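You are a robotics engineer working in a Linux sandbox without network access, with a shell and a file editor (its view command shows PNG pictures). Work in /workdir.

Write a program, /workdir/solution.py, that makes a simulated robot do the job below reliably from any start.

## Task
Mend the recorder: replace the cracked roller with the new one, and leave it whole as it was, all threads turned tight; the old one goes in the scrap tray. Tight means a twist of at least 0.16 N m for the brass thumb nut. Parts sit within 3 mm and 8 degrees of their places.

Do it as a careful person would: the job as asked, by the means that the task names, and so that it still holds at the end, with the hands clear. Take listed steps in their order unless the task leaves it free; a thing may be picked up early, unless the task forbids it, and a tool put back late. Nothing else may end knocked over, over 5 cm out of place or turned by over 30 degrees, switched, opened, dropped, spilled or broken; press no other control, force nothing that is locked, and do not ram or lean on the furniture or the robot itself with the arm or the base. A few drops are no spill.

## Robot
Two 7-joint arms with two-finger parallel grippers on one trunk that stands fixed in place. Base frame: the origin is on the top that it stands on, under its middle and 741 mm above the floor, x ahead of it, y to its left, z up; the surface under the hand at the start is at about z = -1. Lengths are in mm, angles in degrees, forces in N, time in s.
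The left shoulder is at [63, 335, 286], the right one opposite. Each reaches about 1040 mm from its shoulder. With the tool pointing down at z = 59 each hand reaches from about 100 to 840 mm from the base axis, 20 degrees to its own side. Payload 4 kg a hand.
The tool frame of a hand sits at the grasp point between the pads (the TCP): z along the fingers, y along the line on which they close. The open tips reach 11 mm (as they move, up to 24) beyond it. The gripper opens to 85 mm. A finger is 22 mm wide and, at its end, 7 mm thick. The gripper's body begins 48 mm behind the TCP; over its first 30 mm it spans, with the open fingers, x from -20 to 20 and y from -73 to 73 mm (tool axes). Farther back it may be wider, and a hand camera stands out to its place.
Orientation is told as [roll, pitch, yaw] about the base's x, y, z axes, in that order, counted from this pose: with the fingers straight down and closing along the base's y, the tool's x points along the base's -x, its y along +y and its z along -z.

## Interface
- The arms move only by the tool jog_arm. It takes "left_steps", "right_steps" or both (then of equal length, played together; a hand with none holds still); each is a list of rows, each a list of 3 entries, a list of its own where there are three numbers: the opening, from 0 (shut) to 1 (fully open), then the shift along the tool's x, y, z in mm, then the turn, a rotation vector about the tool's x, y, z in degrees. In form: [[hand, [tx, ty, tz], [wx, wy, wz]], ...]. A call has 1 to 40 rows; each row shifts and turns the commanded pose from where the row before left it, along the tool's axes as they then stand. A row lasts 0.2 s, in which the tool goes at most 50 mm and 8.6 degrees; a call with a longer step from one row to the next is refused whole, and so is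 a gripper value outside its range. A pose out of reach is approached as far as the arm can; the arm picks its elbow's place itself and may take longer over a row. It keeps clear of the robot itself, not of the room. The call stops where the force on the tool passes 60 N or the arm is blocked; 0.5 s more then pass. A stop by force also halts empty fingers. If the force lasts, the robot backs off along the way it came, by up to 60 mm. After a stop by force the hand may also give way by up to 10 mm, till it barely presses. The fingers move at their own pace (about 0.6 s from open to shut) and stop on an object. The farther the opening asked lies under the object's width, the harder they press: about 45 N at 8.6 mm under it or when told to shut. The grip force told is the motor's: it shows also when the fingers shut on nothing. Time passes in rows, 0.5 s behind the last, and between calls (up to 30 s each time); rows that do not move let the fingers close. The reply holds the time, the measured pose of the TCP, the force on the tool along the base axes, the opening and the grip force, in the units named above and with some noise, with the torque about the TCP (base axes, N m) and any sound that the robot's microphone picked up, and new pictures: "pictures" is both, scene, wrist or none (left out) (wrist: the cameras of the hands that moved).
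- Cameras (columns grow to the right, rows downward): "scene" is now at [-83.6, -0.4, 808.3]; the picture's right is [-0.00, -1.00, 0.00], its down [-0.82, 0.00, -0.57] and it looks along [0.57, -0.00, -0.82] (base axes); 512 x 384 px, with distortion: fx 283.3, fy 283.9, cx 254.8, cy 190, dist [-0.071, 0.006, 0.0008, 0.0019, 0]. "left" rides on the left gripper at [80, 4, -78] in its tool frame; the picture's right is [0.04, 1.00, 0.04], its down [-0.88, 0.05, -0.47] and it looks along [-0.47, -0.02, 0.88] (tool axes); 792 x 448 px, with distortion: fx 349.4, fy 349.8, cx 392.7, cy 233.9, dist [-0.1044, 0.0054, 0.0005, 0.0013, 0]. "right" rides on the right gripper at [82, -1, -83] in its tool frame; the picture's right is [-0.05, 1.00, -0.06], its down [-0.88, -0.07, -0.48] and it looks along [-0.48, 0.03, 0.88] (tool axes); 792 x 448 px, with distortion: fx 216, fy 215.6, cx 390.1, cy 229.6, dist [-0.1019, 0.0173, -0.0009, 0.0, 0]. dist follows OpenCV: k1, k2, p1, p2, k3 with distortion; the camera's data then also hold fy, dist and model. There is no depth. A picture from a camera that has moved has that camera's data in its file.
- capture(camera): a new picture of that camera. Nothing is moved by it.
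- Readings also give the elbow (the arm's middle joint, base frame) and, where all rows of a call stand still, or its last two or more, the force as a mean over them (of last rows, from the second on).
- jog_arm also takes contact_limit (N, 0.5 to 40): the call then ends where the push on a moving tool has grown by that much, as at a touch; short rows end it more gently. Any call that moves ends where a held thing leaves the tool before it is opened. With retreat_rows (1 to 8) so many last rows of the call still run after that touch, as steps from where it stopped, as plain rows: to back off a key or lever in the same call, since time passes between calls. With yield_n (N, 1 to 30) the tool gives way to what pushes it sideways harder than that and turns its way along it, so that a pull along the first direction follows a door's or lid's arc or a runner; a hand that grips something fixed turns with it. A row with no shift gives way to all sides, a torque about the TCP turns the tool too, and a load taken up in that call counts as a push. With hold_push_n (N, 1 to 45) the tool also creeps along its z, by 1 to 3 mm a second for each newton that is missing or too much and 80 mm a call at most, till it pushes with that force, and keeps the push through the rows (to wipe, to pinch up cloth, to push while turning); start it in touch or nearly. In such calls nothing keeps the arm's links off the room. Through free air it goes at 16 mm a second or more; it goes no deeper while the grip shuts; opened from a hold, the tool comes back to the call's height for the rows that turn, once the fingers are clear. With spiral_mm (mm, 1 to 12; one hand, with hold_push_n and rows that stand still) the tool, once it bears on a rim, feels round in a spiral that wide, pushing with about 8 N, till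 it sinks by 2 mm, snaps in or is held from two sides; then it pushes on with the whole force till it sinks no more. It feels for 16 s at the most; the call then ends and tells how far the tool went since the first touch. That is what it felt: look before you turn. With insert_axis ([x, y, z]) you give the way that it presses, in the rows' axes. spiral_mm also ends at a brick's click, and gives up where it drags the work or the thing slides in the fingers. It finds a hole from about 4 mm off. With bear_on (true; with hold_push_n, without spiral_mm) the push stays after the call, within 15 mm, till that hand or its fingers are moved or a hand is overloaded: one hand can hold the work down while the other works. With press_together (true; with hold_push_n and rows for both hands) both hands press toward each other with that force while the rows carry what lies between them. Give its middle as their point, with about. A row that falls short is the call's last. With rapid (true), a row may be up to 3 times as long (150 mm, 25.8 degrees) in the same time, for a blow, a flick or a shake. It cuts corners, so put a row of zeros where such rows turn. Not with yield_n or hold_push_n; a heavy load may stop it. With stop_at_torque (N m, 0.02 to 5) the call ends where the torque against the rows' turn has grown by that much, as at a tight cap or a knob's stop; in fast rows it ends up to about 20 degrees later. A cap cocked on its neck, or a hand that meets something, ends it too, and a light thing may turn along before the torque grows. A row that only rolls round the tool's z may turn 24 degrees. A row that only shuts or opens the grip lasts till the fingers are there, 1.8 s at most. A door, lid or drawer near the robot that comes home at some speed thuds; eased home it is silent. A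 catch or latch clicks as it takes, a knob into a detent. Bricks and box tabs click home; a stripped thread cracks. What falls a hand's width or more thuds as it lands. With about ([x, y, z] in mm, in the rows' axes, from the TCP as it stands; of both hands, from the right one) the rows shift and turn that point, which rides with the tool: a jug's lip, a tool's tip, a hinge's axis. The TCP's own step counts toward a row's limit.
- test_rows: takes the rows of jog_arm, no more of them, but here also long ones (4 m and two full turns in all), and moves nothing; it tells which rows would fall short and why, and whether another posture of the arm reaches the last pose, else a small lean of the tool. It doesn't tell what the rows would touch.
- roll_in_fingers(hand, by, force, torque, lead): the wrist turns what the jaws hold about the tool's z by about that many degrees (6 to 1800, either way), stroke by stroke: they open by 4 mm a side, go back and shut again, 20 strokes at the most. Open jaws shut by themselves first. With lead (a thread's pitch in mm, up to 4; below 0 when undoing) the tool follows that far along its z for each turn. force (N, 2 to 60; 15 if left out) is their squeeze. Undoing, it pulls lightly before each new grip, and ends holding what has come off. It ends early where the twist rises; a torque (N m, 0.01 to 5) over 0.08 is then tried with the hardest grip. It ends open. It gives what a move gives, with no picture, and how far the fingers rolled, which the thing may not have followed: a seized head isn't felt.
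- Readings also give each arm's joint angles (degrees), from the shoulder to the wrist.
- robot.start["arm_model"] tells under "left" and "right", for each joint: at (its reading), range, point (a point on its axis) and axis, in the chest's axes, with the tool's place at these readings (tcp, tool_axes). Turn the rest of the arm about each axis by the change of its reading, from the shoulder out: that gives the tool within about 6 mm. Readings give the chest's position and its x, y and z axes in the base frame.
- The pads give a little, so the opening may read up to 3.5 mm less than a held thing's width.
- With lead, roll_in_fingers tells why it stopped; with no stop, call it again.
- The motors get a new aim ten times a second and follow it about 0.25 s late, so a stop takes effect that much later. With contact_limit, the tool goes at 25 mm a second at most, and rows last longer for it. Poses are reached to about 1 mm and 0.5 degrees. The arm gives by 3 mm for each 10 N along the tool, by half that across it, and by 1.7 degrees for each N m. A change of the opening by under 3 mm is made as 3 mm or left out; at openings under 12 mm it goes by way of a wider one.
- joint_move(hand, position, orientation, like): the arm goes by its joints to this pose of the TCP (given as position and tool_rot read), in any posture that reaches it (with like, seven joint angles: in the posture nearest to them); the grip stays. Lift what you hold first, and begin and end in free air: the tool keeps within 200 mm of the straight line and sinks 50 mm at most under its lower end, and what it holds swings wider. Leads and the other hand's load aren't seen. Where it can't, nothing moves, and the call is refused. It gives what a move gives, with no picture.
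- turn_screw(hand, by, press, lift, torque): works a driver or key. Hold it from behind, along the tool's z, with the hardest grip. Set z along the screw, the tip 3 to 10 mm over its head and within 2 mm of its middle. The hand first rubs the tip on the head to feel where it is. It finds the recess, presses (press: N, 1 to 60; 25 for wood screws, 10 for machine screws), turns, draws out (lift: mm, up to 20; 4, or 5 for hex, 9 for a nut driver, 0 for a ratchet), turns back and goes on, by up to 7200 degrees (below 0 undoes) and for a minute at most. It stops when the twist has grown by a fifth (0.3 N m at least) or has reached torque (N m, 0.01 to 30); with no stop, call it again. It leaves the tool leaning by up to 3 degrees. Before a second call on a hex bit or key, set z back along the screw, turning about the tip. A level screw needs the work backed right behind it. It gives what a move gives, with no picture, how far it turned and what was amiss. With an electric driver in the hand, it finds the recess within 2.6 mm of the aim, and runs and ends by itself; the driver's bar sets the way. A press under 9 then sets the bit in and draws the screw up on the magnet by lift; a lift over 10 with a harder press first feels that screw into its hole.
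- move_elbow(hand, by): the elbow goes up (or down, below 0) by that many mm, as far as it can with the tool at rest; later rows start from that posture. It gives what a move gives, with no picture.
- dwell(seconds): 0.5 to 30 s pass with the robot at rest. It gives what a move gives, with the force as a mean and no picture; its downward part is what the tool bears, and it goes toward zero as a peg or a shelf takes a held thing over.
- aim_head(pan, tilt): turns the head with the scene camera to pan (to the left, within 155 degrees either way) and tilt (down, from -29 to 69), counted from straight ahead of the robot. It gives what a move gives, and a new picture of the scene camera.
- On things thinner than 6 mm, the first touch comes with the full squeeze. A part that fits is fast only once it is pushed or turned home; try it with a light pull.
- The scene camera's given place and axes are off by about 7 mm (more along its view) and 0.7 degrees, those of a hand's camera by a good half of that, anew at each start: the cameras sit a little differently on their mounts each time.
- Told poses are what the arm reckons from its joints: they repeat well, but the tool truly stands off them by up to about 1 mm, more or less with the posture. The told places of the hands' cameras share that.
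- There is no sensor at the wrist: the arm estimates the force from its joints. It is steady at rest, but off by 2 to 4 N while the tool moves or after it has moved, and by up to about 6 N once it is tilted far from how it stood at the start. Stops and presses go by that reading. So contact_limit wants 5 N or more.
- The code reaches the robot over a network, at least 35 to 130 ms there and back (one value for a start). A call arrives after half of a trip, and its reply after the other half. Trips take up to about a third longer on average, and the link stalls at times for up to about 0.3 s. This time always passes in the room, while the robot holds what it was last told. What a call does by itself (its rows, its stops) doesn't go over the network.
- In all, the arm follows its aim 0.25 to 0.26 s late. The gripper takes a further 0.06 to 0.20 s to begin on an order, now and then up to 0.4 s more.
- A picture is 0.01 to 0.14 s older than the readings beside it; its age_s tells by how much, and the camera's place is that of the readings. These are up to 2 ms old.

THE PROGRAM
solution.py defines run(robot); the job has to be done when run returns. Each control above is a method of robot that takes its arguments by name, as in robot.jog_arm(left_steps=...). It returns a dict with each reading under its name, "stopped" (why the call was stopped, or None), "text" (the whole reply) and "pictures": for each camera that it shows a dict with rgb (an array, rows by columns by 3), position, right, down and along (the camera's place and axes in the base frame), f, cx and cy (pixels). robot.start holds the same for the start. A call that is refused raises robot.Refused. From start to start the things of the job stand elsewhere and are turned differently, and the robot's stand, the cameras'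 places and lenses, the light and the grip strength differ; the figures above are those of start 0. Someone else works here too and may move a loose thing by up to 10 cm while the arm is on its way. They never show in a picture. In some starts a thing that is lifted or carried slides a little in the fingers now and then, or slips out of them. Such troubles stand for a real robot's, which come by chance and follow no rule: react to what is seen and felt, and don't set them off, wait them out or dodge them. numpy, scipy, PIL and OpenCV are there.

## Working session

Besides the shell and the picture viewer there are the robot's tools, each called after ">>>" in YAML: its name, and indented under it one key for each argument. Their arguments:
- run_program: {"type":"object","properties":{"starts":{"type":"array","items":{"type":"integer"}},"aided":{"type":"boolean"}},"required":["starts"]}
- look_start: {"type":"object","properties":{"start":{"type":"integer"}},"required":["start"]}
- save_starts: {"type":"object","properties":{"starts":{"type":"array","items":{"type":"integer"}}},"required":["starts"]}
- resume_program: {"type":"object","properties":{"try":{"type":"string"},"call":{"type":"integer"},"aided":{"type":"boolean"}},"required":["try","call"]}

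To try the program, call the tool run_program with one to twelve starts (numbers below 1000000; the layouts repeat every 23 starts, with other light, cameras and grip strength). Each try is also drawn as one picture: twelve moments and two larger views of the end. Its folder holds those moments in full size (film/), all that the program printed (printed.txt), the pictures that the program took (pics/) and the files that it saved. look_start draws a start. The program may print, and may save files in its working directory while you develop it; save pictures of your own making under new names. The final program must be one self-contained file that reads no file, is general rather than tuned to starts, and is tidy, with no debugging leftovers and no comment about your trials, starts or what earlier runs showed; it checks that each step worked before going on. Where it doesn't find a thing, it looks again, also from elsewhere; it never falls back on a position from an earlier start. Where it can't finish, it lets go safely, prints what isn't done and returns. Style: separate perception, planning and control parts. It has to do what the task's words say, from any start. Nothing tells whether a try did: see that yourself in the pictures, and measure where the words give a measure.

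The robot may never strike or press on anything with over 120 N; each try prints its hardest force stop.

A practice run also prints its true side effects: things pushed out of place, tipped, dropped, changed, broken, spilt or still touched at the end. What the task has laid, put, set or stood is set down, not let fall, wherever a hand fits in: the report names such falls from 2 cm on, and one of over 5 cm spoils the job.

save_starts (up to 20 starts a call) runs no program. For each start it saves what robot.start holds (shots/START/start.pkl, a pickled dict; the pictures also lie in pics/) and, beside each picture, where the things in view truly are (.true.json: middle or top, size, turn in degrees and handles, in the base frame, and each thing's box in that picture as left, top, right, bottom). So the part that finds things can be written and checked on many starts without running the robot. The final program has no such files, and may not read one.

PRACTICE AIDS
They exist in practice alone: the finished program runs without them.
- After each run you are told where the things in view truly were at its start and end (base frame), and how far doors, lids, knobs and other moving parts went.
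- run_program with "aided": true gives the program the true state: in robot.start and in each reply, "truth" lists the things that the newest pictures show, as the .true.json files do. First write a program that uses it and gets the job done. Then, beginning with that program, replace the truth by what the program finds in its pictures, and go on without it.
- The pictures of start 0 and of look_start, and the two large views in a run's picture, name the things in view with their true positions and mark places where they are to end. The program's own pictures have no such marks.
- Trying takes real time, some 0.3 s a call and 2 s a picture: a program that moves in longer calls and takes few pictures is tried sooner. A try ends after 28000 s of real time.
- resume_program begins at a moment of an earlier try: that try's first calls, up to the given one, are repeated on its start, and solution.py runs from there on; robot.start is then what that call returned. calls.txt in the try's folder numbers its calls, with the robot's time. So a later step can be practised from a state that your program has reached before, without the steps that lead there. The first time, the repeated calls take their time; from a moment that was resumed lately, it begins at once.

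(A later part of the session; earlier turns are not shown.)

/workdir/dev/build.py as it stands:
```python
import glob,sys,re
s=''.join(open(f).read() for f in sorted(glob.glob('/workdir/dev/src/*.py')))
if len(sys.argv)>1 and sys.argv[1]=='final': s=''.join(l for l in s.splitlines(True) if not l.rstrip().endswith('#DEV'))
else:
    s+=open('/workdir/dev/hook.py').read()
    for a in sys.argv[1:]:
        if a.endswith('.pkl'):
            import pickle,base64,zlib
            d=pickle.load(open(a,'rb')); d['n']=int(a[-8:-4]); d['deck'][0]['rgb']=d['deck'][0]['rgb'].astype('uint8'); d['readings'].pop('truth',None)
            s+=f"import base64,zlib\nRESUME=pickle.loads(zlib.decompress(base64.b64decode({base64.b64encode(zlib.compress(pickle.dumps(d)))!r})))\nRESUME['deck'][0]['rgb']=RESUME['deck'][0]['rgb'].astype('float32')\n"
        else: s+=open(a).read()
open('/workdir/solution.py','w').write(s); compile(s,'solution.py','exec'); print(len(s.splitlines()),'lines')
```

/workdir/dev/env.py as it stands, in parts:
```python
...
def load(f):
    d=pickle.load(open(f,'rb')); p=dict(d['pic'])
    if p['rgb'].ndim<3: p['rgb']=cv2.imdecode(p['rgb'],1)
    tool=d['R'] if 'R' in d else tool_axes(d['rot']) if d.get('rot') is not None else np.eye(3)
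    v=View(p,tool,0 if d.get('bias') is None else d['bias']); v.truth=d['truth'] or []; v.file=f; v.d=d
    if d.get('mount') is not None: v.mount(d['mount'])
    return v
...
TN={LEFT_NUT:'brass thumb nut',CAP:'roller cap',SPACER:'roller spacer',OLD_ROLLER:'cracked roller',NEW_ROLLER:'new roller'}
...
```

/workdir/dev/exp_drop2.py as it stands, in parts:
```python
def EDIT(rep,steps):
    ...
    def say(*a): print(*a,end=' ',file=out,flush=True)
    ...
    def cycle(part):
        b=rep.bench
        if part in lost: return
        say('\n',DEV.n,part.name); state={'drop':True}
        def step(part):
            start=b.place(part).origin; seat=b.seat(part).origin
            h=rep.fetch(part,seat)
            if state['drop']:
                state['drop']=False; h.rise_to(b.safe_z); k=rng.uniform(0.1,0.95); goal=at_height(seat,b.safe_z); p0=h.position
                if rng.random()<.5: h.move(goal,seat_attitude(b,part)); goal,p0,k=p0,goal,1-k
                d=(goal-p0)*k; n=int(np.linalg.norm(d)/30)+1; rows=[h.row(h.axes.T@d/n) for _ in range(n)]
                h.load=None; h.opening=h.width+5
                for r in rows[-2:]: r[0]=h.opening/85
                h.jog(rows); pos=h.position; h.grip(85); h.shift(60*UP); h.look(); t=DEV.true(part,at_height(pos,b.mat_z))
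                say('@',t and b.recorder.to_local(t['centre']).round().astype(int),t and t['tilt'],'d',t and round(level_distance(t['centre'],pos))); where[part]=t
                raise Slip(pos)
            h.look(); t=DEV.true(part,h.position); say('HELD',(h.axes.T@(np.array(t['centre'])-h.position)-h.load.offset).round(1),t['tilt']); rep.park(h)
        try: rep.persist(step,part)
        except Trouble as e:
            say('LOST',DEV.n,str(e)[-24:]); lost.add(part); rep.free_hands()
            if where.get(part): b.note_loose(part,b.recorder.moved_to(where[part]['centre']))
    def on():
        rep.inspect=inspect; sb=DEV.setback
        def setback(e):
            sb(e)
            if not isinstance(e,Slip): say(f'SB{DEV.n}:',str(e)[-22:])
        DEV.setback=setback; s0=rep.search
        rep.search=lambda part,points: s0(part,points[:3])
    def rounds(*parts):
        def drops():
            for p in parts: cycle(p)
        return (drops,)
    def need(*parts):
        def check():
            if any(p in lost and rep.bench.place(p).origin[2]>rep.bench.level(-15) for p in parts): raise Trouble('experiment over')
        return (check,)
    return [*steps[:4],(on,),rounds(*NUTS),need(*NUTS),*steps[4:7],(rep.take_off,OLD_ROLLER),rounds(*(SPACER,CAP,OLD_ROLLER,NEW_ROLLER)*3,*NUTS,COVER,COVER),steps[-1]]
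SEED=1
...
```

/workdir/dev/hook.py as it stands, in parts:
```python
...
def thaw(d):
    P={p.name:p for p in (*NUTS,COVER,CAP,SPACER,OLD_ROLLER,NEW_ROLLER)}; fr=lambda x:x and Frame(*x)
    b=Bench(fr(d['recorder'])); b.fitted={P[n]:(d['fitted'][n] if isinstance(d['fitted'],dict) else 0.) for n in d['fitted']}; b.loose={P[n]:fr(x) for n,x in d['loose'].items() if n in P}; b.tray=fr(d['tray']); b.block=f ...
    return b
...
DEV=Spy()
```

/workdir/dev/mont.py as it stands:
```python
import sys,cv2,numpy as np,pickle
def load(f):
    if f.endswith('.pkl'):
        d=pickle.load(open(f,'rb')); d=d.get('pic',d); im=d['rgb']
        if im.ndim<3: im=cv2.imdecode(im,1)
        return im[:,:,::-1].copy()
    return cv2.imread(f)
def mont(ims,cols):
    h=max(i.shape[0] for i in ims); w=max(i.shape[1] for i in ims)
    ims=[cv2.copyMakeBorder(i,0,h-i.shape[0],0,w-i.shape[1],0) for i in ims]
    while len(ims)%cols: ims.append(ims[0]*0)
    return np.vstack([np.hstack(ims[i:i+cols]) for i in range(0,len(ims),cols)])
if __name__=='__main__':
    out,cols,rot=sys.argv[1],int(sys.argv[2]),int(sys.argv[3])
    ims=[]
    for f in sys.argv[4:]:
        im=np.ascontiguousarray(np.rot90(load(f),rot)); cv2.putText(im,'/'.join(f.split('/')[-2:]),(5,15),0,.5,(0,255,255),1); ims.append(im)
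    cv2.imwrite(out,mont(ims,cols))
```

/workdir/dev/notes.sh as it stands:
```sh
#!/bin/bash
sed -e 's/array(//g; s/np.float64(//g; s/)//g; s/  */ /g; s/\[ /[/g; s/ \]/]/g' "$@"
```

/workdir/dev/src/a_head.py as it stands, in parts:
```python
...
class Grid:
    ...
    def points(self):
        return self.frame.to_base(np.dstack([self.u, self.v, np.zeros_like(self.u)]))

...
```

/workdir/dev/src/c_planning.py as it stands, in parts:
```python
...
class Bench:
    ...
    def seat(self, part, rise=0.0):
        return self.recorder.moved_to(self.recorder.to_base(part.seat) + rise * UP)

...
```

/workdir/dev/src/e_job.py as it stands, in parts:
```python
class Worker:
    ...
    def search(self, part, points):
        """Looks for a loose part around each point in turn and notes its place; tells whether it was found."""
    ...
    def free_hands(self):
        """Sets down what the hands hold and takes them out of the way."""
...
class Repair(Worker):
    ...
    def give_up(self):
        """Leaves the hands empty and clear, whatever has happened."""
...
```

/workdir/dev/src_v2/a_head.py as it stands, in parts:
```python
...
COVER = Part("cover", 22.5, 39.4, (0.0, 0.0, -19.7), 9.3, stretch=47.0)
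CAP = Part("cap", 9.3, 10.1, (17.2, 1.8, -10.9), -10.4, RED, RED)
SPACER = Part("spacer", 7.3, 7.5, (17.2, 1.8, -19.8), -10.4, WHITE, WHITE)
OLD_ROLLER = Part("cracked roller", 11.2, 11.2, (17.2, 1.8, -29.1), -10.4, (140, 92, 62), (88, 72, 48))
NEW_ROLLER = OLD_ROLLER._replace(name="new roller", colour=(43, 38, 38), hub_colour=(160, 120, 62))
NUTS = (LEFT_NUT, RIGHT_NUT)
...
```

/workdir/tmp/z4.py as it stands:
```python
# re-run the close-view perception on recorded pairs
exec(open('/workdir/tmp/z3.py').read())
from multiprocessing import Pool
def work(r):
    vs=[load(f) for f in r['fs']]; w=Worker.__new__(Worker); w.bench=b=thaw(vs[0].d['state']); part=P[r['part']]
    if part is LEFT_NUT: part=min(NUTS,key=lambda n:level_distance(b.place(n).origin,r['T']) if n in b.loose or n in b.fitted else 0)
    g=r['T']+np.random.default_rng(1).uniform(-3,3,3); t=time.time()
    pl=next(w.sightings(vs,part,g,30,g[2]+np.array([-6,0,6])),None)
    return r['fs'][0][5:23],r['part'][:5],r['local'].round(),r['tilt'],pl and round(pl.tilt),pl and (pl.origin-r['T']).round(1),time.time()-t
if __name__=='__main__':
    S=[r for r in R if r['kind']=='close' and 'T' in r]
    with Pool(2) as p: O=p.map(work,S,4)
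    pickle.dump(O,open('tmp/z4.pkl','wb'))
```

```bash
cd /workdir; dev/notes.sh runs/039_start56/notes.txt | grep -v torques | cut -c1-170 | head -50; cat tmp/z5_close.log tmp/z5_search.log; pgrep -f z5.py | wc -l
```

```text
404 702 == 12 screw_on left nut
413 713 close left nut None ('true', [208., -100., -103.], 180 0
420 722 close left nut None ('true', [208., -100., -103.], 180 0
429 733 close left nut None ('true', [208., -100., -103.], 180 0
429 733 SETBACK Setback('it is not where it was' persist>screw_on>start_thread>put_on>fetch>pick_up
439 747 slabs ([433.55, -224.57], 16.0 ([434.0, -224.0, 16.0], -163.0 [-234.72 -13.26]
439 747 search left nut None ('true', [208., -100., -103.], 180 0
446 768 felt left nut False -8.6 ([-53.36, 47.84, -27.01], 0
452 774 search left nut None ('true', [208., -100., -103.], 180 8
452 774 lead left nut ([94., -56., -22.], 0 ('true', [0.65, -0.77, -1.88], 0 1
458 783 close left nut ([95., -57., -22.], 0 ('true', [-0.16, 0.39, -1.96], 0 1
463 789 close left nut ([95., -57., -22.], 0 ('true', [-0.25, 0.39, -2.1], 0 1
470 798 picked left nut l w 22.8 [-0.28 0. 24.5] 0 ([0.39, 0.45, -2.1], 0
477 810 set down left nut [200.21 -53.34] [0. 0. 118.] True [0.1 -0.05 -1.78]
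484 818 close left nut ([200., -53., -103.], 0 ('true', [0.04, 0.24, -0.32], 0 1
490 826 picked left nut l w 22.3 [-0.58 0. 20.63] 0 ([-0.12, -0.68, -0.83], 0
496 835 over the post left nut l w 22.3 [-0.58 0. 20.63] 0 ([-0.45, 0.63, -0.43], 0
498 839 put on left nut True [0.22 0.2 0.06]
525 898 picked left nut l w 22.8 [-0.16 -0. 21.26] 0 ([-0.39, -0.08, -0.16], 0
604 1022 twist 0 3.5 0.17
649 1066 twist 1 4.8999999999999995 0.436
662 1089 felt left nut True 0.4 ([-0.26, 0.19, 0.99], 0
662 1089 == 13 screw_on right nut
670 1098 close right nut ([208., -100., -106.], 0 ('true', [-0.44, 0.4 , -2.72], 180 1
676 1105 picked right nut l w 21.6 [-0.38 0. 20.64] 0 ([-0.35, -0.49, -0.83], 180
683 1116 over the post right nut l w 21.6 [-0.38 0. 20.64] 0 ([-0.54, -0.23, -0.63], 180
685 1120 put on right nut True [0.27 0.09 -0.04]
709 1175 picked right nut l w 22.8 [-0.5 -0. 20.46] 0 ([-0.85, 0.37, -0.16], 180
783 1301 twist 0 3.5 0.148
828 1345 twist 1 4.8999999999999995 0.234
875 1392 twist 2 6.8599999999999985 0.423
889 1417 felt right nut True -0.4 ([-0.43, -0.73, 0.99], 180
889 1417 == 14 free_hands
Counter({'C': 768, 'c': 28})
037_start16 left  96 -12 -24 120 cCcCcccCcC
037_start46 left  204 -48 -108 0 CCc
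038_start16 new r 0 0 -24 80 Cc
038_start16 left  132 -24 -36 0 cC
038_start47 space 132 -48 -36 0 CcCC
038_start49 left  204 -48 -96 0 CCCCCCCccCccCcCC
038_start53 space 84 -12 -36 0 cCCCCcCCcCc
038_start66 space -24 -48 -36 80 ccccccccc
Counter({'S': 458, 's': 66})
035_start3/ crack -240 -168 -96 0 s
037_start46 left  204 -48 -108 0 Sss
038_start16 left  84 -48 -24 0 s
038_start16 left  240 -96 -108 0 SSSSSss
038_start16 new r -108 -72 -24 0 s
038_start16 new r 0 0 -24 80 s
038_start16 space 144 -24 -36 0 s
038_start16 crack 156 -48 -108 180 s
038_start16 left  0 -12 -36 0 s
038_start47 left  -36 0 12 80 s
038_start47 cap 180 -96 -108 0 SsSSSSSssSS
038_start47 space 144 -96 -108 0 Ss
038_start47 cap 156 -72 -108 180 ss
038_start47 space 132 -48 -36 0 s
038_start49 crack 276 -48 -108 0 s
038_start49 crack 180 -24 -108 0 SSSSsSSsSS
038_start49 new r -60 -24 -36 180 sSSSS
038_start49 left  12 -48 -36 180 s
038_start53 left  204 -48 -108 0 SSsS
038_start53 space 84 -12 -36 0 ssS
038_start53 cap 240 -84 -108 0 Ss
038_start56 left  96 -60 -24 0 sSssSSssssS
038_start56 cap 252 -60 -108 0 s
038_start56 space 252 -96 -108 0 SSSssSSSSSSS
038_start56 cap 252 -48 -108 0 SsSSSs
038_start56 cap 132 -24 -36 0 s
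038_start56 cap 156 -48 -96 80 sSSSSS
038_start56 left  60 -48 -24 180 ss
038_start58 left  24 -36 -36 0 SssSSsSSSSsS
038_start58 space 48 -12 -36 0 ssSSssS
038_start58 left  132 -36 -36 0 s
038_start66 crack -192 -36 -108 180 SssS
038_start66 space -24 -48 -36 80 ssssssss
038_start66 cap -192 -120 -108 0 SSSSSs
038_start66 crack -180 -24 -108 0 Ss
038_start66 left  -48 36 -36 0 s
0
```

```bash
cd /workdir && python dev/build.py
```

```text
1681 lines
```

>>> run_program:
  starts: [14,0,4,16,7,46,61,9,10,17,20,15]
  aided: true

```text
start 14: the program ran to its end; ended at 1666 s after 1069 calls; force stops 0; side effects: none; picture: runs/040_start14/film.png
truly, at the start (base frame, mm): new roller middle [527.0, -122.0, 19.0], turned -22.0 degrees; head cover middle [544.0, 76.0, 101.0], turned 109.0 degrees; brass thumb nut middle [561.0, 26.0, 127.0], turned 109.0 degrees; brass thumb nut middle [527.0, 126.0, 127.0], turned 109.0 degrees; reel scrap top [530.0, -237.0, 14.0], turned -32.0 degrees; reel tape recorder middle [489.0, 57.0, 70.0], turned 109.0 degrees; recorder leaflet middle [198.0, 64.0, 122.0], turned 92.0 degrees; recorder project board middle [494.0, 72.0, 11.0], turned 97.0 degrees; scrap tray middle [530.0, -237.0, 20.0], turned -32.0 degrees; tour t-shirt middle [335.0, -437.0, 34.0], its own corners (two of the hem, then the upper outer ends) [[303.0, -380.0, 0.0], [356.0, -425.0, 0.0], [337.0, -543.0, 0.0], [299.0, -466.0, 0.0]], the middle of its top edge [315.0, -455.0, 76.0], 17% lying open
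truly, at the end (base frame, mm): head cover middle [545.0, 77.0, 101.0], turned 109.0 degrees; brass thumb nut middle [561.0, 27.0, 127.0], turned -114.0 degrees; brass thumb nut middle [527.0, 127.0, 127.0], turned -154.0 degrees; cracked roller middle [531.0, -237.0, 20.0], turned 102.0 degrees; reel scrap top [530.0, -237.0, 14.0], turned -32.0 degrees; tour t-shirt middle [335.0, -437.0, 34.0], its own corners (two of the hem, then the upper outer ends) [[303.0, -380.0, 0.0], [356.0, -425.0, 0.0], [337.0, -543.0, 0.0], [299.0, -466.0, 0.0]], the middle of its top edge [315.0, -455.0, 76.0], 17% lying open; red patch plug middle [369.0, 501.0, 6.0], turned -28.0 degrees; red patch plug middle [334.0, 496.0, 6.0], turned -164.0 degrees; orange patch plug middle [295.0, 492.0, 6.0], turned -3.0 degrees; orange patch plug middle [259.0, 487.0, 6.0], turned -157.0 degrees; red patch lead middle [338.0, 607.0, 2.0]; scrap tray middle [530.0, -237.0, 20.0], turned -32.0 degrees; orange patch lead middle [263.0, 598.0, 2.0]
The new roller is in, the recorder is whole again and the cracked roller is in the scrap tray.

start 0: the program ran to its end; ended at 1779 s after 1143 calls; force stops 0; side effects: none; picture: runs/040_start0/film.png
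truly, at the start (base frame, mm): new roller middle [497.0, -197.0, 16.0], turned -45.0 degrees; head cover middle [579.0, -16.0, 100.0], turned 97.0 degrees; brass thumb nut middle [586.0, -68.0, 126.0], turned 97.0 degrees; brass thumb nut middle [573.0, 36.0, 126.0], turned 97.0 degrees; reel scrap top [483.0, -296.0, 14.0], turned 156.0 degrees; recorder leaflet middle [209.0, -10.0, 124.0], turned 92.0 degrees; reel tape recorder middle [522.0, -23.0, 70.0], turned 97.0 degrees; scrap tray middle [483.0, -296.0, 21.0], turned 156.0 degrees; tour t-shirt middle [275.0, -465.0, 34.0], its own corners (two of the hem, then the upper outer ends) [[255.0, -403.0, 0.0], [298.0, -457.0, 0.0], [255.0, -569.0, 0.0], [234.0, -485.0, 0.0]], the middle of its top edge [251.0, -478.0, 75.0], 17% lying open; recorder project board middle [535.0, 1.0, 11.0], turned 85.0 degrees
truly, at the end (base frame, mm): head cover middle [582.0, -18.0, 100.0], turned 97.0 degrees; brass thumb nut middle [587.0, -69.0, 126.0], turned -164.0 degrees; brass thumb nut middle [575.0, 35.0, 126.0], turned -44.0 degrees; cracked roller middle [483.0, -300.0, 20.0], turned 109.0 degrees; reel scrap top [484.0, -296.0, 14.0], turned 156.0 degrees; orange patch plug middle [426.0, 452.0, 6.0], turned -14.0 degrees; red patch plug middle [465.0, 448.0, 6.0], turned -176.0 degrees; orange patch plug middle [390.0, 455.0, 6.0], turned -172.0 degrees; tour t-shirt middle [275.0, -465.0, 34.0], its own corners (two of the hem, then the upper outer ends) [[255.0, -403.0, 0.0], [298.0, -457.0, 0.0], [255.0, -569.0, 0.0], [234.0, -485.0, 0.0]], the middle of its top edge [251.0, -478.0, 75.0], 17% lying open; red patch plug middle [501.0, 445.0, 6.0], turned -37.0 degrees; orange patch lead middle [417.0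, 563.0, 2.0]; red patch lead middle [492.0, 556.0, 2.0]; scrap tray middle [484.0, -296.0, 21.0], turned 156.0 degrees
The new roller is in, the recorder is whole again and the cracked roller is in the scrap tray.

start 4: the program ran to its end; ended at 1484 s after 831 calls; force stops 0; side effects: none; picture: runs/040_start4/film.png
truly, at the start (base frame, mm): new roller middle [567.0, -285.0, 17.0], turned -56.0 degrees; head cover middle [564.0, -94.0, 105.0], turned 86.0 degrees; brass thumb nut middle [560.0, -148.0, 131.0], turned 86.0 degrees; brass thumb nut middle [568.0, -40.0, 131.0], turned 86.0 degrees; reel scrap top [419.0, -359.0, 15.0], turned 3.0 degrees; scrap tray middle [419.0, -359.0, 22.0], turned 3.0 degrees; tour t-shirt middle [290.0, -587.0, 35.0], its own corners (two of the hem, then the upper outer ends) [[267.0, -526.0, 1.0], [313.0, -578.0, 1.0], [276.0, -692.0, 1.0], [250.0, -610.0, 1.0]], the middle of its top edge [268.0, -602.0, 76.0], 17% lying open; reel tape recorder middle [503.0, -90.0, 73.0], turned 86.0 degrees; recorder leaflet middle [228.0, -65.0, 129.0], turned 81.0 degrees; recorder project board middle [524.0, -108.0, 12.0], turned 88.0 degrees
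truly, at the end (base frame, mm): head cover middle [565.0, -94.0, 105.0], turned 86.0 degrees; brass thumb nut middle [560.0, -148.0, 131.0], turned 77.0 degrees; brass thumb nut middle [568.0, -39.0, 131.0], turned 43.0 degrees; cracked roller middle [420.0, -357.0, 21.0], turned -2.0 degrees; reel scrap top [419.0, -359.0, 15.0], turned 3.0 degrees; scrap tray middle [419.0, -359.0, 22.0], turned 3.0 degrees; red patch lead middle [430.0, 453.0, 2.0]; orange patch lead middle [375.0, 447.0, 2.0]; red patch plug middle [455.0, 353.0, 7.0], turned 6.0 degrees; red patch plug middle [429.0, 335.0, 7.0], turned -4.0 degrees; orange patch plug middle [390.0, 336.0, 7.0], turned -10.0 degrees; tour t-shirt middle [290.0, -587.0, 35.0], its own corners (two of the hem, then the upper outer ends) [[267.0, -526.0, 1.0], [313.0, -578.0, 1.0], [276.0, -692.0, 1.0], [250.0, -610.0, 1.0]], the middle of its top edge [268.0, -602.0, 76.0], 17% lying open; orange patch plug middle [354.0, 337.0, 7.0], turned -169.0 degrees
The new roller is in, the recorder is whole again and the cracked roller is in the scrap tray.

start 16: the program ran to its end; ended at 1719 s after 1032 calls; force stops 0; side effects: none; picture: runs/040_start16/film.png
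truly, at the start (base frame, mm): new roller middle [563.0, -330.0, 17.0], turned 103.0 degrees; head cover middle [540.0, -42.0, 104.0], turned 87.0 degrees; brass thumb nut middle [537.0, -98.0, 131.0], turned 87.0 degrees; brass thumb nut middle [542.0, 13.0, 131.0], turned 87.0 degrees; reel scrap top [443.0, -301.0, 12.0], turned 41.0 degrees; reel tape recorder middle [478.0, -39.0, 71.0], turned 87.0 degrees; scrap tray middle [443.0, -301.0, 19.0], turned 41.0 degrees; recorder project board middle [514.0, -53.0, 9.0], turned 93.0 degrees; tour t-shirt middle [318.0, -549.0, 31.0], its own corners (two of the hem, then the upper outer ends) [[291.0, -490.0, -2.0], [340.0, -538.0, -2.0], [312.0, -655.0, -2.0], [280.0, -575.0, -3.0]], the middle of its top edge [297.0, -565.0, 73.0], 17% lying open; recorder leaflet middle [182.0, 35.0, 122.0], turned 90.0 degrees
truly, at the end (base frame, mm): head cover middle [540.0, -45.0, 104.0], turned 87.0 degrees; brass thumb nut middle [536.0, -100.0, 131.0], turned 43.0 degrees; brass thumb nut middle [543.0, 11.0, 131.0], turned -159.0 degrees; cracked roller middle [443.0, -301.0, 18.0], turned 34.0 degrees; reel scrap top [445.0, -301.0, 12.0], turned 41.0 degrees; red patch plug middle [418.0, 392.0, 8.0], turned -2.0 degrees; tour t-shirt middle [318.0, -549.0, 31.0], its own corners (two of the hem, then the upper outer ends) [[291.0, -490.0, -2.0], [340.0, -538.0, -2.0], [312.0, -655.0, -2.0], [280.0, -575.0, -3.0]], the middle of its top edge [297.0, -565.0, 73.0], 17% lying open; red patch lead middle [435.0, 469.0, 0.0]; red patch plug middle [412.0, 361.0, 3.0], turned 153.0 degrees; scrap tray middle [445.0, -301.0, 19.0], turned 41.0 degrees; orange patch lead middle [325.0, 459.0, -1.0]; orange patch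 plug middle [352.0, 353.0, 3.0], turned -143.0 degrees; orange patch plug middle [299.0, 348.0, 3.0], turned -165.0 degrees
The new roller is in, the recorder is whole again and the cracked roller is in the scrap tray.

start 7: the program ran to its end; ended at 1487 s after 982 calls; force stops 0; side effects: none; picture: runs/040_start7/film.png
truly, at the start (base frame, mm): new roller middle [592.0, -146.0, 14.0], turned 19.0 degrees; head cover middle [548.0, 161.0, 101.0], turned 102.0 degrees; brass thumb nut middle [560.0, 108.0, 128.0], turned 102.0 degrees; brass thumb nut middle [536.0, 214.0, 128.0], turned 102.0 degrees; reel scrap top [445.0, -123.0, 12.0], turned 37.0 degrees; reel tape recorder middle [489.0, 149.0, 70.0], turned 102.0 degrees; recorder leaflet middle [203.0, 31.0, 120.0], turned 94.0 degrees; scrap tray middle [445.0, -123.0, 19.0], turned 37.0 degrees; recorder project board middle [501.0, 134.0, 9.0], turned 96.0 degrees; tour t-shirt middle [336.0, -373.0, 31.0], its own corners (two of the hem, then the upper outer ends) [[305.0, -316.0, -2.0], [357.0, -361.0, -2.0], [337.0, -479.0, -2.0], [300.0, -401.0, -3.0]], the middle of its top edge [316.0, -391.0, 73.0], 17% lying open
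truly, at the end (base frame, mm): head cover middle [549.0, 160.0, 101.0], turned 102.0 degrees; brass thumb nut middle [560.0, 108.0, 128.0], turned -121.0 degrees; brass thumb nut middle [537.0, 214.0, 128.0], turned 4.0 degrees; cracked roller middle [448.0, -123.0, 18.0], turned 21.0 degrees; reel scrap top [446.0, -123.0, 12.0], turned 37.0 degrees; tour t-shirt middle [336.0, -373.0, 31.0], its own corners (two of the hem, then the upper outer ends) [[305.0, -316.0, -2.0], [357.0, -361.0, -2.0], [337.0, -479.0, -2.0], [300.0, -401.0, -3.0]], the middle of its top edge [316.0, -391.0, 73.0], 17% lying open; red patch plug middle [360.0, 553.0, 3.0], turned -46.0 degrees; red patch plug middle [346.0, 560.0, 3.0], turned -64.0 degrees; orange patch plug middle [307.0, 555.0, 3.0], turned -3.0 degrees; orange patch plug middle [271.0, 552.0, 3.0], turned -160.0 degrees; red patch lead middle [350.0, 666.0, -1.0]
The new roller is in, the recorder is whole again and the cracked roller is in the scrap tray.

start 46: the program ran to its end; ended at 1389 s after 802 calls; force stops 0; side effects: none; picture: runs/040_start46/film.png
truly, at the start (base frame, mm): new roller middle [497.0, -197.0, 16.0], turned -45.0 degrees; head cover middle [579.0, -16.0, 100.0], turned 97.0 degrees; brass thumb nut middle [586.0, -69.0, 126.0], turned 97.0 degrees; brass thumb nut middle [573.0, 36.0, 126.0], turned 97.0 degrees; reel scrap top [482.0, -296.0, 14.0], turned 156.0 degrees; scrap tray middle [482.0, -296.0, 21.0], turned 156.0 degrees; recorder leaflet middle [209.0, -10.0, 124.0], turned 92.0 degrees; tour t-shirt middle [274.0, -465.0, 34.0], its own corners (two of the hem, then the upper outer ends) [[255.0, -403.0, 0.0], [298.0, -457.0, 0.0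], [254.0, -569.0, 0.0], [233.0, -486.0, 0.0]], the middle of its top edge [251.0, -479.0, 75.0], 17% lying open; reel tape recorder middle [522.0, -24.0, 70.0], turned 97.0 degrees; recorder project board middle [535.0, 1.0, 11.0], turned 85.0 degrees
truly, at the end (base frame, mm): head cover middle [579.0, -16.0, 100.0], turned 97.0 degrees; brass thumb nut middle [586.0, -68.0, 126.0], turned -39.0 degrees; brass thumb nut middle [573.0, 36.0, 126.0], turned -41.0 degrees; cracked roller middle [484.0, -299.0, 20.0], turned 109.0 degrees; reel scrap top [482.0, -296.0, 14.0], turned 156.0 degrees; orange patch plug middle [426.0, 451.0, 6.0], turned -14.0 degrees; red patch plug middle [465.0, 448.0, 6.0], turned -176.0 degrees; orange patch plug middle [391.0, 454.0, 6.0], turned -172.0 degrees; tour t-shirt middle [274.0, -465.0, 34.0], its own corners (two of the hem, then the upper outer ends) [[255.0, -403.0, 0.0], [298.0, -457.0, 0.0], [254.0, -569.0, 0.0], [233.0, -486.0, 0.0]], the middle of its top edge [251.0, -479.0, 75.0], 17% lying open; red patch plug middle [501.0, 445.0, 6.0], turned -37.0 degrees; orange patch lead middle [418.0, 563.0, 2.0]; red patch lead middle [493.0, 556.0, 2.0]; scrap tray middle [482.0, -296.0, 21.0], turned 156.0 degrees
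The new roller is in, the recorder is whole again and the cracked roller is in the scrap tray.

start 61: the program ran to its end; ended at 1588 s after 1015 calls; force stops 0; side effects: none; picture: runs/040_start61/film.png
truly, at the start (base frame, mm): new roller middle [634.0, -91.0, 17.0], turned -167.0 degrees; head cover middle [517.0, -5.0, 104.0], turned 87.0 degrees; brass thumb nut middle [514.0, -59.0, 130.0], turned 87.0 degrees; brass thumb nut middle [520.0, 48.0, 130.0], turned 87.0 degrees; reel scrap top [435.0, -219.0, 15.0], turned 174.0 degrees; recorder leaflet middle [214.0, -32.0, 129.0], turned 93.0 degrees; reel tape recorder middle [457.0, -2.0, 72.0], turned 87.0 degrees; scrap tray middle [435.0, -219.0, 22.0], turned 174.0 degrees; recorder project board middle [500.0, 0.0, 12.0], turned 88.0 degrees
truly, at the end (base frame, mm): head cover middle [519.0, -5.0, 104.0], turned 86.0 degrees; brass thumb nut middle [515.0, -59.0, 130.0], turned -148.0 degrees; brass thumb nut middle [521.0, 49.0, 130.0], turned 167.0 degrees; cracked roller middle [435.0, -218.0, 21.0], turned -11.0 degrees; reel scrap top [436.0, -220.0, 15.0], turned 174.0 degrees; red patch plug middle [428.0, 432.0, 6.0], turned 67.0 degrees; red patch plug middle [432.0, 478.0, 6.0], turned -43.0 degrees; orange patch plug middle [369.0, 446.0, 6.0], turned -10.0 degrees; tour t-shirt middle [263.0, -478.0, 34.0], its own corners (two of the hem, then the upper outer ends) [[241.0, -417.0, 1.0], [286.0, -470.0, 1.0], [248.0, -583.0, 1.0], [223.0, -501.0, 0.0]], the middle of its top edge [241.0, -493.0, 76.0], 17% lying open; orange patch plug middle [333.0, 447.0, 6.0], turned -167.0 degrees; red patch lead middle [436.0, 555.0, 5.0]; orange patch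 lead middle [354.0, 555.0, 2.0]; scrap tray middle [436.0, -220.0, 22.0], turned 174.0 degrees
The new roller is in, the recorder is whole again and the cracked roller is in the scrap tray.

start 9: the program ran to its end; ended at 1390 s after 864 calls; force stops 0; side effects: none; picture: runs/040_start9/film.png
truly, at the start (base frame, mm): new roller middle [527.0, -193.0, 15.0], turned 164.0 degrees; head cover middle [570.0, 32.0, 98.0], turned 90.0 degrees; brass thumb nut middle [570.0, -20.0, 123.0], turned 90.0 degrees; brass thumb nut middle [570.0, 84.0, 123.0], turned 90.0 degrees; reel scrap top [659.0, -183.0, 13.0], turned -110.0 degrees; recorder leaflet middle [211.0, 57.0, 128.0], turned 83.0 degrees; reel tape recorder middle [513.0, 32.0, 68.0], turned 90.0 degrees; scrap tray middle [659.0, -183.0, 20.0], turned -110.0 degrees; tour t-shirt middle [330.0, -444.0, 33.0], its own corners (two of the hem, then the upper outer ends) [[304.0, -385.0, -1.0], [353.0, -434.0, -1.0], [322.0, -550.0, -1.0], [292.0, -470.0, -1.0]], the middle of its top edge [309.0, -461.0, 75.0], 17% lying open; recorder project board middle [537.0, 47.0, 10.0], turned 91.0 degrees
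truly, at the end (base frame, mm): head cover middle [571.0, 31.0, 98.0], turned 90.0 degrees; brass thumb nut middle [570.0, -20.0, 123.0], turned -2.0 degrees; brass thumb nut middle [570.0, 84.0, 123.0], turned 121.0 degrees; cracked roller middle [658.0, -181.0, 19.0], turned 60.0 degrees; reel scrap top [660.0, -183.0, 13.0], turned -110.0 degrees; tour t-shirt middle [330.0, -444.0, 33.0], its own corners (two of the hem, then the upper outer ends) [[304.0, -385.0, -1.0], [353.0, -434.0, -1.0], [322.0, -550.0, -1.0], [292.0, -470.0, -1.0]], the middle of its top edge [309.0, -461.0, 75.0], 17% lying open; red patch plug middle [419.0, 486.0, 4.0], turned -168.0 degrees; red patch plug middle [455.0, 487.0, 4.0], turned -40.0 degrees; orange patch plug middle [379.0, 485.0, 4.0], turned -8.0 degrees; orange patch plug middle [344.0, 484.0, 4.0], turned -160.0 degrees; red patch lead middle [434.0, 594.0, 1.0]; orange patch lead middle [358.0, 593.0, 1.0]
The new roller is in, the recorder is whole again and the cracked roller is in the scrap tray.

start 10: the program ran to its end; ended at 1595 s after 1060 calls; force stops 0; side effects: none; picture: runs/040_start10/film.png
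truly, at the start (base frame, mm): new roller middle [568.0, -303.0, 11.0], turned 84.0 degrees; head cover middle [572.0, -14.0, 97.0], turned 85.0 degrees; brass thumb nut middle [567.0, -68.0, 124.0], turned 85.0 degrees; brass thumb nut middle [577.0, 39.0, 124.0], turned 85.0 degrees; reel scrap top [434.0, -224.0, 9.0], turned -163.0 degrees; reel tape recorder middle [513.0, -9.0, 66.0], turned 85.0 degrees; recorder project board middle [516.0, -15.0, 7.0], turned 88.0 degrees; recorder leaflet middle [206.0, 56.0, 120.0], turned 81.0 degrees; scrap tray middle [434.0, -224.0, 16.0], turned -163.0 degrees
truly, at the end (base frame, mm): head cover middle [573.0, -15.0, 97.0], turned 84.0 degrees; brass thumb nut middle [567.0, -68.0, 124.0], turned -31.0 degrees; brass thumb nut middle [578.0, 39.0, 124.0], turned -24.0 degrees; cracked roller middle [434.0, -224.0, 15.0], turned 1.0 degrees; reel scrap top [434.0, -224.0, 9.0], turned -163.0 degrees; red patch plug middle [424.0, 427.0, 1.0], turned -178.0 degrees; red patch plug middle [459.0, 426.0, 1.0], turned -16.0 degrees; tour t-shirt middle [281.0, -494.0, 29.0], its own corners (two of the hem, then the upper outer ends) [[258.0, -433.0, -4.0], [304.0, -485.0, -4.0], [266.0, -599.0, -4.0], [241.0, -517.0, -5.0]], the middle of its top edge [258.0, -509.0, 71.0], 17% lying open; orange patch plug middle [346.0, 429.0, 1.0], turned 1.0 degrees; orange patch plug middle [355.0, 390.0, 1.0], turned 166.0 degrees; orange patch lead middle [378.0, 513.0, -3.0]; red patch lead middle [446.0, 537.0, -3.0]; scrap tray middle [434.0, -224.0, 16.0], turned -163.0 degrees
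The new roller is in, the recorder is whole again and the cracked roller is in the scrap tray.

start 17: the program ran to its end; ended at 1397 s after 796 calls; force stops 0; side effects: none; picture: runs/040_start17/film.png
truly, at the start (base frame, mm): new roller middle [604.0, -230.0, 11.0], turned -13.0 degrees; head cover middle [571.0, -54.0, 96.0], turned 90.0 degrees; brass thumb nut middle [571.0, -107.0, 122.0], turned 90.0 degrees; brass thumb nut middle [571.0, -1.0, 122.0], turned 90.0 degrees; reel scrap top [413.0, -266.0, 9.0], turned -94.0 degrees; reel tape recorder middle [512.0, -54.0, 65.0], turned 90.0 degrees; recorder project board middle [521.0, -41.0, 6.0], turned 86.0 degrees; scrap tray middle [413.0, -266.0, 16.0], turned -94.0 degrees; recorder leaflet middle [188.0, -36.0, 125.0], turned 88.0 degrees; tour t-shirt middle [265.0, -509.0, 29.0], its own corners (two of the hem, then the upper outer ends) [[245.0, -447.0, -5.0], [289.0, -501.0, -5.0], [246.0, -613.0, -5.0], [224.0, -530.0, -5.0]], the middle of its top edge [242.0, -523.0, 70.0], 17% lying open
truly, at the end (base frame, mm): head cover middle [571.0, -54.0, 96.0], turned 90.0 degrees; brass thumb nut middle [572.0, -107.0, 122.0], turned -94.0 degrees; brass thumb nut middle [571.0, -1.0, 122.0], turned 42.0 degrees; cracked roller middle [413.0, -266.0, 15.0], turned 10.0 degrees; reel scrap top [413.0, -266.0, 9.0], turned -94.0 degrees; orange patch plug middle [409.0, 410.0, 0.0], turned -14.0 degrees; red patch plug middle [448.0, 407.0, 0.0], turned -172.0 degrees; orange patch plug middle [373.0, 413.0, 0.0], turned -166.0 degrees; red patch plug middle [483.0, 405.0, 0.0], turned -48.0 degrees; tour t-shirt middle [265.0, -509.0, 29.0], its own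 corners (two of the hem, then the upper outer ends) [[245.0, -447.0, -5.0], [289.0, -501.0, -5.0], [246.0, -613.0, -5.0], [224.0, -530.0, -5.0]], the middle of its top edge [242.0, -523.0, 70.0], 17% lying open; orange patch lead middle [399.0, 520.0, -4.0]; red patch lead middle [474.0, 514.0, -4.0]; scrap tray middle [413.0, -266.0, 16.0], turned -94.0 degrees
The new roller is in, the recorder is whole again and the cracked roller is in the scrap tray.

start 20: the program ran to its end; ended at 1480 s after 899 calls; force stops 0; side effects: none; picture: runs/040_start20/film.png
truly, at the start (base frame, mm): new roller middle [584.0, -253.0, 9.0], turned 8.0 degrees; head cover middle [537.0, -73.0, 97.0], turned 79.0 degrees; brass thumb nut middle [527.0, -126.0, 123.0], turned 79.0 degrees; brass thumb nut middle [547.0, -20.0, 123.0], turned 79.0 degrees; reel scrap top [412.0, -325.0, 7.0], turned -138.0 degrees; reel tape recorder middle [478.0, -62.0, 65.0], turned 79.0 degrees; scrap tray middle [412.0, -325.0, 14.0], turned -138.0 degrees; recorder project board middle [509.0, -66.0, 5.0], turned 85.0 degrees; tour t-shirt middle [249.0, -532.0, 27.0], its own corners (two of the hem, then the upper outer ends) [[230.0, -470.0, -7.0], [273.0, -524.0, -7.0], [229.0, -636.0, -7.0], [208.0, -552.0, -7.0]], the middle of its top edge [226.0, -545.0, 69.0], 17% lying open; recorder leaflet middle [211.0, 42.0, 115.0], turned 81.0 degrees
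truly, at the end (base frame, mm): head cover middle [539.0, -74.0, 96.0], turned 79.0 degrees; brass thumb nut middle [528.0, -127.0, 123.0], turned -138.0 degrees; brass thumb nut middle [549.0, -20.0, 123.0], turned -26.0 degrees; cracked roller middle [413.0, -324.0, 13.0], turned 32.0 degrees; reel scrap top [412.0, -325.0, 7.0], turned -138.0 degrees; red patch plug middle [454.0, 417.0, -1.0], turned -151.0 degrees; red patch plug middle [499.0, 439.0, -1.0], turned -143.0 degrees; orange patch plug middle [382.0, 376.0, -1.0], turned -14.0 degrees; red patch lead middle [417.0, 519.0, -4.0]; orange patch lead middle [385.0, 490.0, -5.0]; orange patch plug middle [364.0, 388.0, -1.0], turned -5.0 degrees; scrap tray middle [412.0, -325.0, 14.0], turned -138.0 degrees; tour t-shirt middle [249.0, -532.0, 27.0], its own corners (two of the hem, then the upper outer ends) [[230.0, -470.0, -7.0], [273.0, -524.0, -7.0], [229.0, -636.0, -7.0], [208.0, -552.0, -7.0]], the middle of its top edge [226.0, -545.0, 69.0], 17% lying open
The new roller is in, the recorder is whole again and the cracked roller is in the scrap tray.

start 15: the program ran to its end; ended at 1518 s after 912 calls; force stops 0; side effects: none; picture: runs/040_start15/film.png
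truly, at the start (base frame, mm): new roller middle [634.0, -91.0, 17.0], turned -167.0 degrees; head cover middle [517.0, -5.0, 104.0], turned 87.0 degrees; brass thumb nut middle [514.0, -59.0, 130.0], turned 87.0 degrees; brass thumb nut middle [520.0, 48.0, 130.0], turned 87.0 degrees; reel scrap top [435.0, -219.0, 15.0], turned 174.0 degrees; scrap tray middle [435.0, -219.0, 22.0], turned 174.0 degrees; recorder leaflet middle [214.0, -32.0, 129.0], turned 93.0 degrees; reel tape recorder middle [457.0, -2.0, 72.0], turned 87.0 degrees; recorder project board middle [500.0, 0.0, 12.0], turned 88.0 degrees; tour t-shirt middle [263.0, -478.0, 34.0], its own corners (two of the hem, then the upper outer ends) [[241.0, -417.0, 1.0], [286.0, -470.0, 1.0], [248.0, -583.0, 1.0], [223.0, -501.0, 0.0]], the middle of its top edge [241.0, -493.0, 76.0], 17% lying open
truly, at the end (base frame, mm): head cover middle [518.0, -6.0, 104.0], turned 87.0 degrees; brass thumb nut middle [514.0, -59.0, 130.0], turned 156.0 degrees; brass thumb nut middle [521.0, 49.0, 130.0], turned -62.0 degrees; cracked roller middle [437.0, -220.0, 21.0], turned -11.0 degrees; reel scrap top [435.0, -220.0, 15.0], turned 174.0 degrees; red patch plug middle [415.0, 440.0, 6.0], turned 55.0 degrees; red patch plug middle [425.0, 488.0, 6.0], turned -52.0 degrees; orange patch plug middle [369.0, 446.0, 6.0], turned -10.0 degrees; tour t-shirt middle [263.0, -478.0, 34.0], its own corners (two of the hem, then the upper outer ends) [[241.0, -417.0, 1.0], [286.0, -470.0, 1.0], [248.0, -583.0, 1.0], [223.0, -501.0, 0.0]], the middle of its top edge [241.0, -493.0, 76.0], 17% lying open; orange patch plug middle [333.0, 447.0, 6.0], turned -167.0 degrees; red patch lead middle [438.0, 561.0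, 5.0]; orange patch lead middle [354.0, 555.0, 2.0]; scrap tray middle [435.0, -220.0, 22.0], turned 174.0 degrees
The new roller is in, the recorder is whole again and the cracked roller is in the scrap tray.
```

```bash
cd /workdir && cat > dev/audit.py <<'E'
exec(open('/workdir/dev/env.py').read())
import re
for d in sorted(sum([glob.glob(p) for p in sys.argv[1:]],[]),key=lambda s:int(s.split('start')[1])):
    L=open(d+'/notes.txt').read().splitlines(); out=[]; step=''
    for l in L:
        if ' == ' in l: step=' '.join(l.split()[4:])
        if 'SETBACK' in l: out.append(f"{l.split()[0]} {step}: "+re.search(r"\(.(.*).\)",l).group(1)[-26:])
    tw=[]; cur=None
    for l in L:
        if ' twist ' in l: cur=f"{float(l.split()[4]):.0f}:{l.split()[5]}"
        if ' == ' in l and cur: tw.append(cur); cur=None
    n=[int(l.split()[0]) for l in L if ' == ' in l and 'fit cover' in l]; inner={}
    if n:
        for f in sorted(glob.glob(d+'/v*.pkl')):
            if int(f.split('/v')[-1][:4])>n[0]: break
            D=pickle.load(open(f,'rb'))
            for p in (NEW_ROLLER,SPACER,CAP):
                for t in D['truth'] or []:
                    if t['name']==TN[p] and D['state']: inner[p.name[:3]]=f"{np.linalg.norm(t['centre']-thaw(D['state']).seat(p).origin):.1f}/{t['tilt']}"
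    heard=' '.join(sorted({x for l in L for x in re.findall(r'heard: (?:an? )?([a-z]+(?: [a-z]+)?)',l)}))
    print(d[5:],tw,*[f'{k} {v}' for k,v in inner.items()],'|',heard,'|','; '.join(out))
E
python dev/audit.py 'runs/040_*'
```

```text
040_start0 ['10:0.378', '10:0.442'] new 1.2/0 cap 1.0/0 spa 0.8/0 | pop snap | 
040_start4 ['4:0.482', '4:0.567'] new 0.8/0 cap 0.8/0 spa 0.8/0 | pop snap | 
040_start7 ['5:0.347', '7:0.47'] new 0.5/0 cap 1.2/0 spa 0.2/0 | pop snap | 
040_start9 ['5:0.386', '5:0.334'] new 0.4/0 cap 1.0/0 spa 1.0/0 | pop snap | 
040_start10 ['10:0.339', '10:0.374'] new 0.5/0 cap 0.6/0 spa 0.7/0 | pop snap | 
040_start14 ['7:0.394', '7:0.412'] new 0.8/0 cap 1.1/0 spa 1.0/0 | pop snap | 411 fit new roller: it does not go on
040_start15 ['4:0.352', '5:0.459'] new 0.7/0 cap 0.9/0 spa 1.0/0 | pop snap | 
040_start16 ['7:0.361', '5:0.347'] new 1.4/0 cap 1.3/0 spa 0.7/0 | pop snap | 213 unscrew right nut: slipped out of the fingers
040_start17 ['4:0.485', '4:0.438'] new 0.7/0 cap 0.4/0 spa 0.8/0 | pop snap | 
040_start20 ['4:0.379', '4:0.39'] new 0.7/0 cap 0.8/0 spa 0.9/0 | pop snap | 
040_start46 ['4:0.381', '4:0.404'] new 1.5/0 cap 1.5/0 spa 1.5/0 | pop snap | 
040_start61 ['7:0.36', '7:0.333'] new 0.7/0 cap 0.9/0 spa 1.0/0 | pop snap | 526 screw_on left nut: it is not where it was
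```

```bash
cd /workdir && dev/notes.sh runs/040_start14/notes.txt | awk '$1>=385 && $1<=470' | cut -c1-175; echo; dev/notes.sh runs/040_start61/notes.txt | awk '($1>=495 && $1<=560) || /set down.*nut/' | cut -c1-175
```

```text
389 684 close new roller ([-180., -80., -103.], 0 ('true', [-0.09, 2.13, -1.94], 16 1
400 702 picked new roller r w 22.5 [-0.44 0. 20.41] 0 ([1.97, 0.9 , -3.21], 16
406 712 over the post new roller r w 22.5 [-0.44 0. 20.41] 0 ([0.78, 0.08, -3.01], 15
408 716 put on new roller True [0.24 0.38 23.21]
409 725 ! fit>put_on the right tool went since the first touch: [-2.0, -2.7, -5.4]
409 725 ! fit>put_on stopped in row 5 (right hand: it sank and bears again, or is held from two sides
411 728 spiral new roller True [-1.76 -2.42 17.71]
411 728 SETBACK Setback('it does not go on' persist>fit>put_on
418 741 set down new roller [-187.77 -125.63] [0. 0. 129.] True [0.87 0.5 -0.2]
431 766 search new roller None ('true', [-191., -124., -104.], 0 1
431 766 lead new roller ([-190., -123., -107.], 0 ('true', [0.38, 1.34, -3.07], 0 1
437 778 close new roller ([-191., -123., -106.], 0 ('true', [0.1 , 0.93, -1.62], 0 1
442 783 close new roller ([-190., -123., -105.], 0 ('true', [0.07, 1.03, -1.28], 0 1
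451 798 picked new roller r w 22.1 [-0.47 -0. 21.01] 0 ([0.79, 0.41, -0.21], 0
457 808 over the post new roller r w 22.1 [-0.47 -0. 21.01] 0 ([0.33, -0.24, 0.39], 0
460 817 put on new roller True [-0.34 -0.78 0.11]
464 824 == 9 fit spacer

144 258 set down left nut [198.55 -56.89] [0. 0. 252.] True [0.08 0.53 -0.44]
210 412 set down right nut [245.02 -45.56] [0. 0. 214.] True [0.32 0.33 -0.3]
501 866 felt cover True 0.1 ([0.98, -0.29, 0.76], 0
501 866 == 12 screw_on left nut
510 876 close left nut None ('true', [244., -45., -104.], 0 2
510 876 0.25 [483.51 227.85 8.85] 0 [0.05 0.15 1. 0.02 0.98] [0.07 0.17 1. 0.01 0.85]
517 887 close left nut None ('true', [244., -45., -104.], 0 1
517 887 0.21 [479.06 166. 19.22] 0 [0.11 0.07 1. 0. 0.82] [0.08 0.1 1. 0.04 0.91]
526 899 close left nut None ('true', [244., -45., -104.], 0 1
526 899 0.21 [495.37 166.32 26.73] 0 [0.11 0.15 1. 0.04 0.84] [0.1 0.07 1. -0.01 0.86]
526 899 SETBACK Setback('it is not where it was' persist>screw_on>start_thread>put_on>fetch>pick_up
535 912 search left nut None ('true', [245., -45., -104.], 0 1
535 912 lead left nut ([195., -119., -103.], 0 ('true', [-0.33, 0.5 , 1.08], 0 1
540 922 close left nut ([194., -119., -102.], 0 ('true', [-0.34, -0.22, 1.27], 0 1
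545 928 close left nut ([194., -119., -103.], 0 ('true', [-0.38, -0.06, 0.78], 0 1
555 945 picked left nut l w 23.2 [-0.04 0. 20.45] 0 ([0.16, 0.55, -0.16], 0
```

```bash
cd /workdir && python - <<'E'
s=open('dev/exp_drop2.py').read().split('SEED=1')[0]
s=s.replace("        rep.search=lambda part,points: s0(part,points[:3])\n","")
s=s.replace("rounds(*(SPACER,CAP,OLD_ROLLER,NEW_ROLLER)*3,*NUTS,COVER,COVER)","rounds(*(SPACER,CAP,OLD_ROLLER,NEW_ROLLER)*2,*[COVER]*5)")
s=s.replace("""say('LOST',DEV.n,str(e)[-24:]); lost.add(part); rep.free_hands()""","""say('LOST',DEV.n,str(e)[-24:]); lost.add(part); rep.give_up()""")
open('dev/exp_drop3.py','w').write(s+'SEED=2\n')
E
python dev/build.py dev/exp_drop3.py; cat dev/drops.sh
```

```text
1730 lines
#!/bin/bash
for d in "$@"; do echo -n ${d##*/}; sed -E 's/ is nowhere to be seen/-NOWHERE/; s/  +/ /g; s/\[ /[/g; s/(t0\/0 )+/./g; s/it is not where it was/moved/g; s/ngers cannot get at it/noroom/g; s/did not get hold of it/nohold/g; s/(SB[0-9]+: ([a-z]+) [^SL]*)(SB[0-9]+: \2 [^SL]*){3,}/\1 ... /' $d/drops.txt | cut -c1-230; echo; done
```

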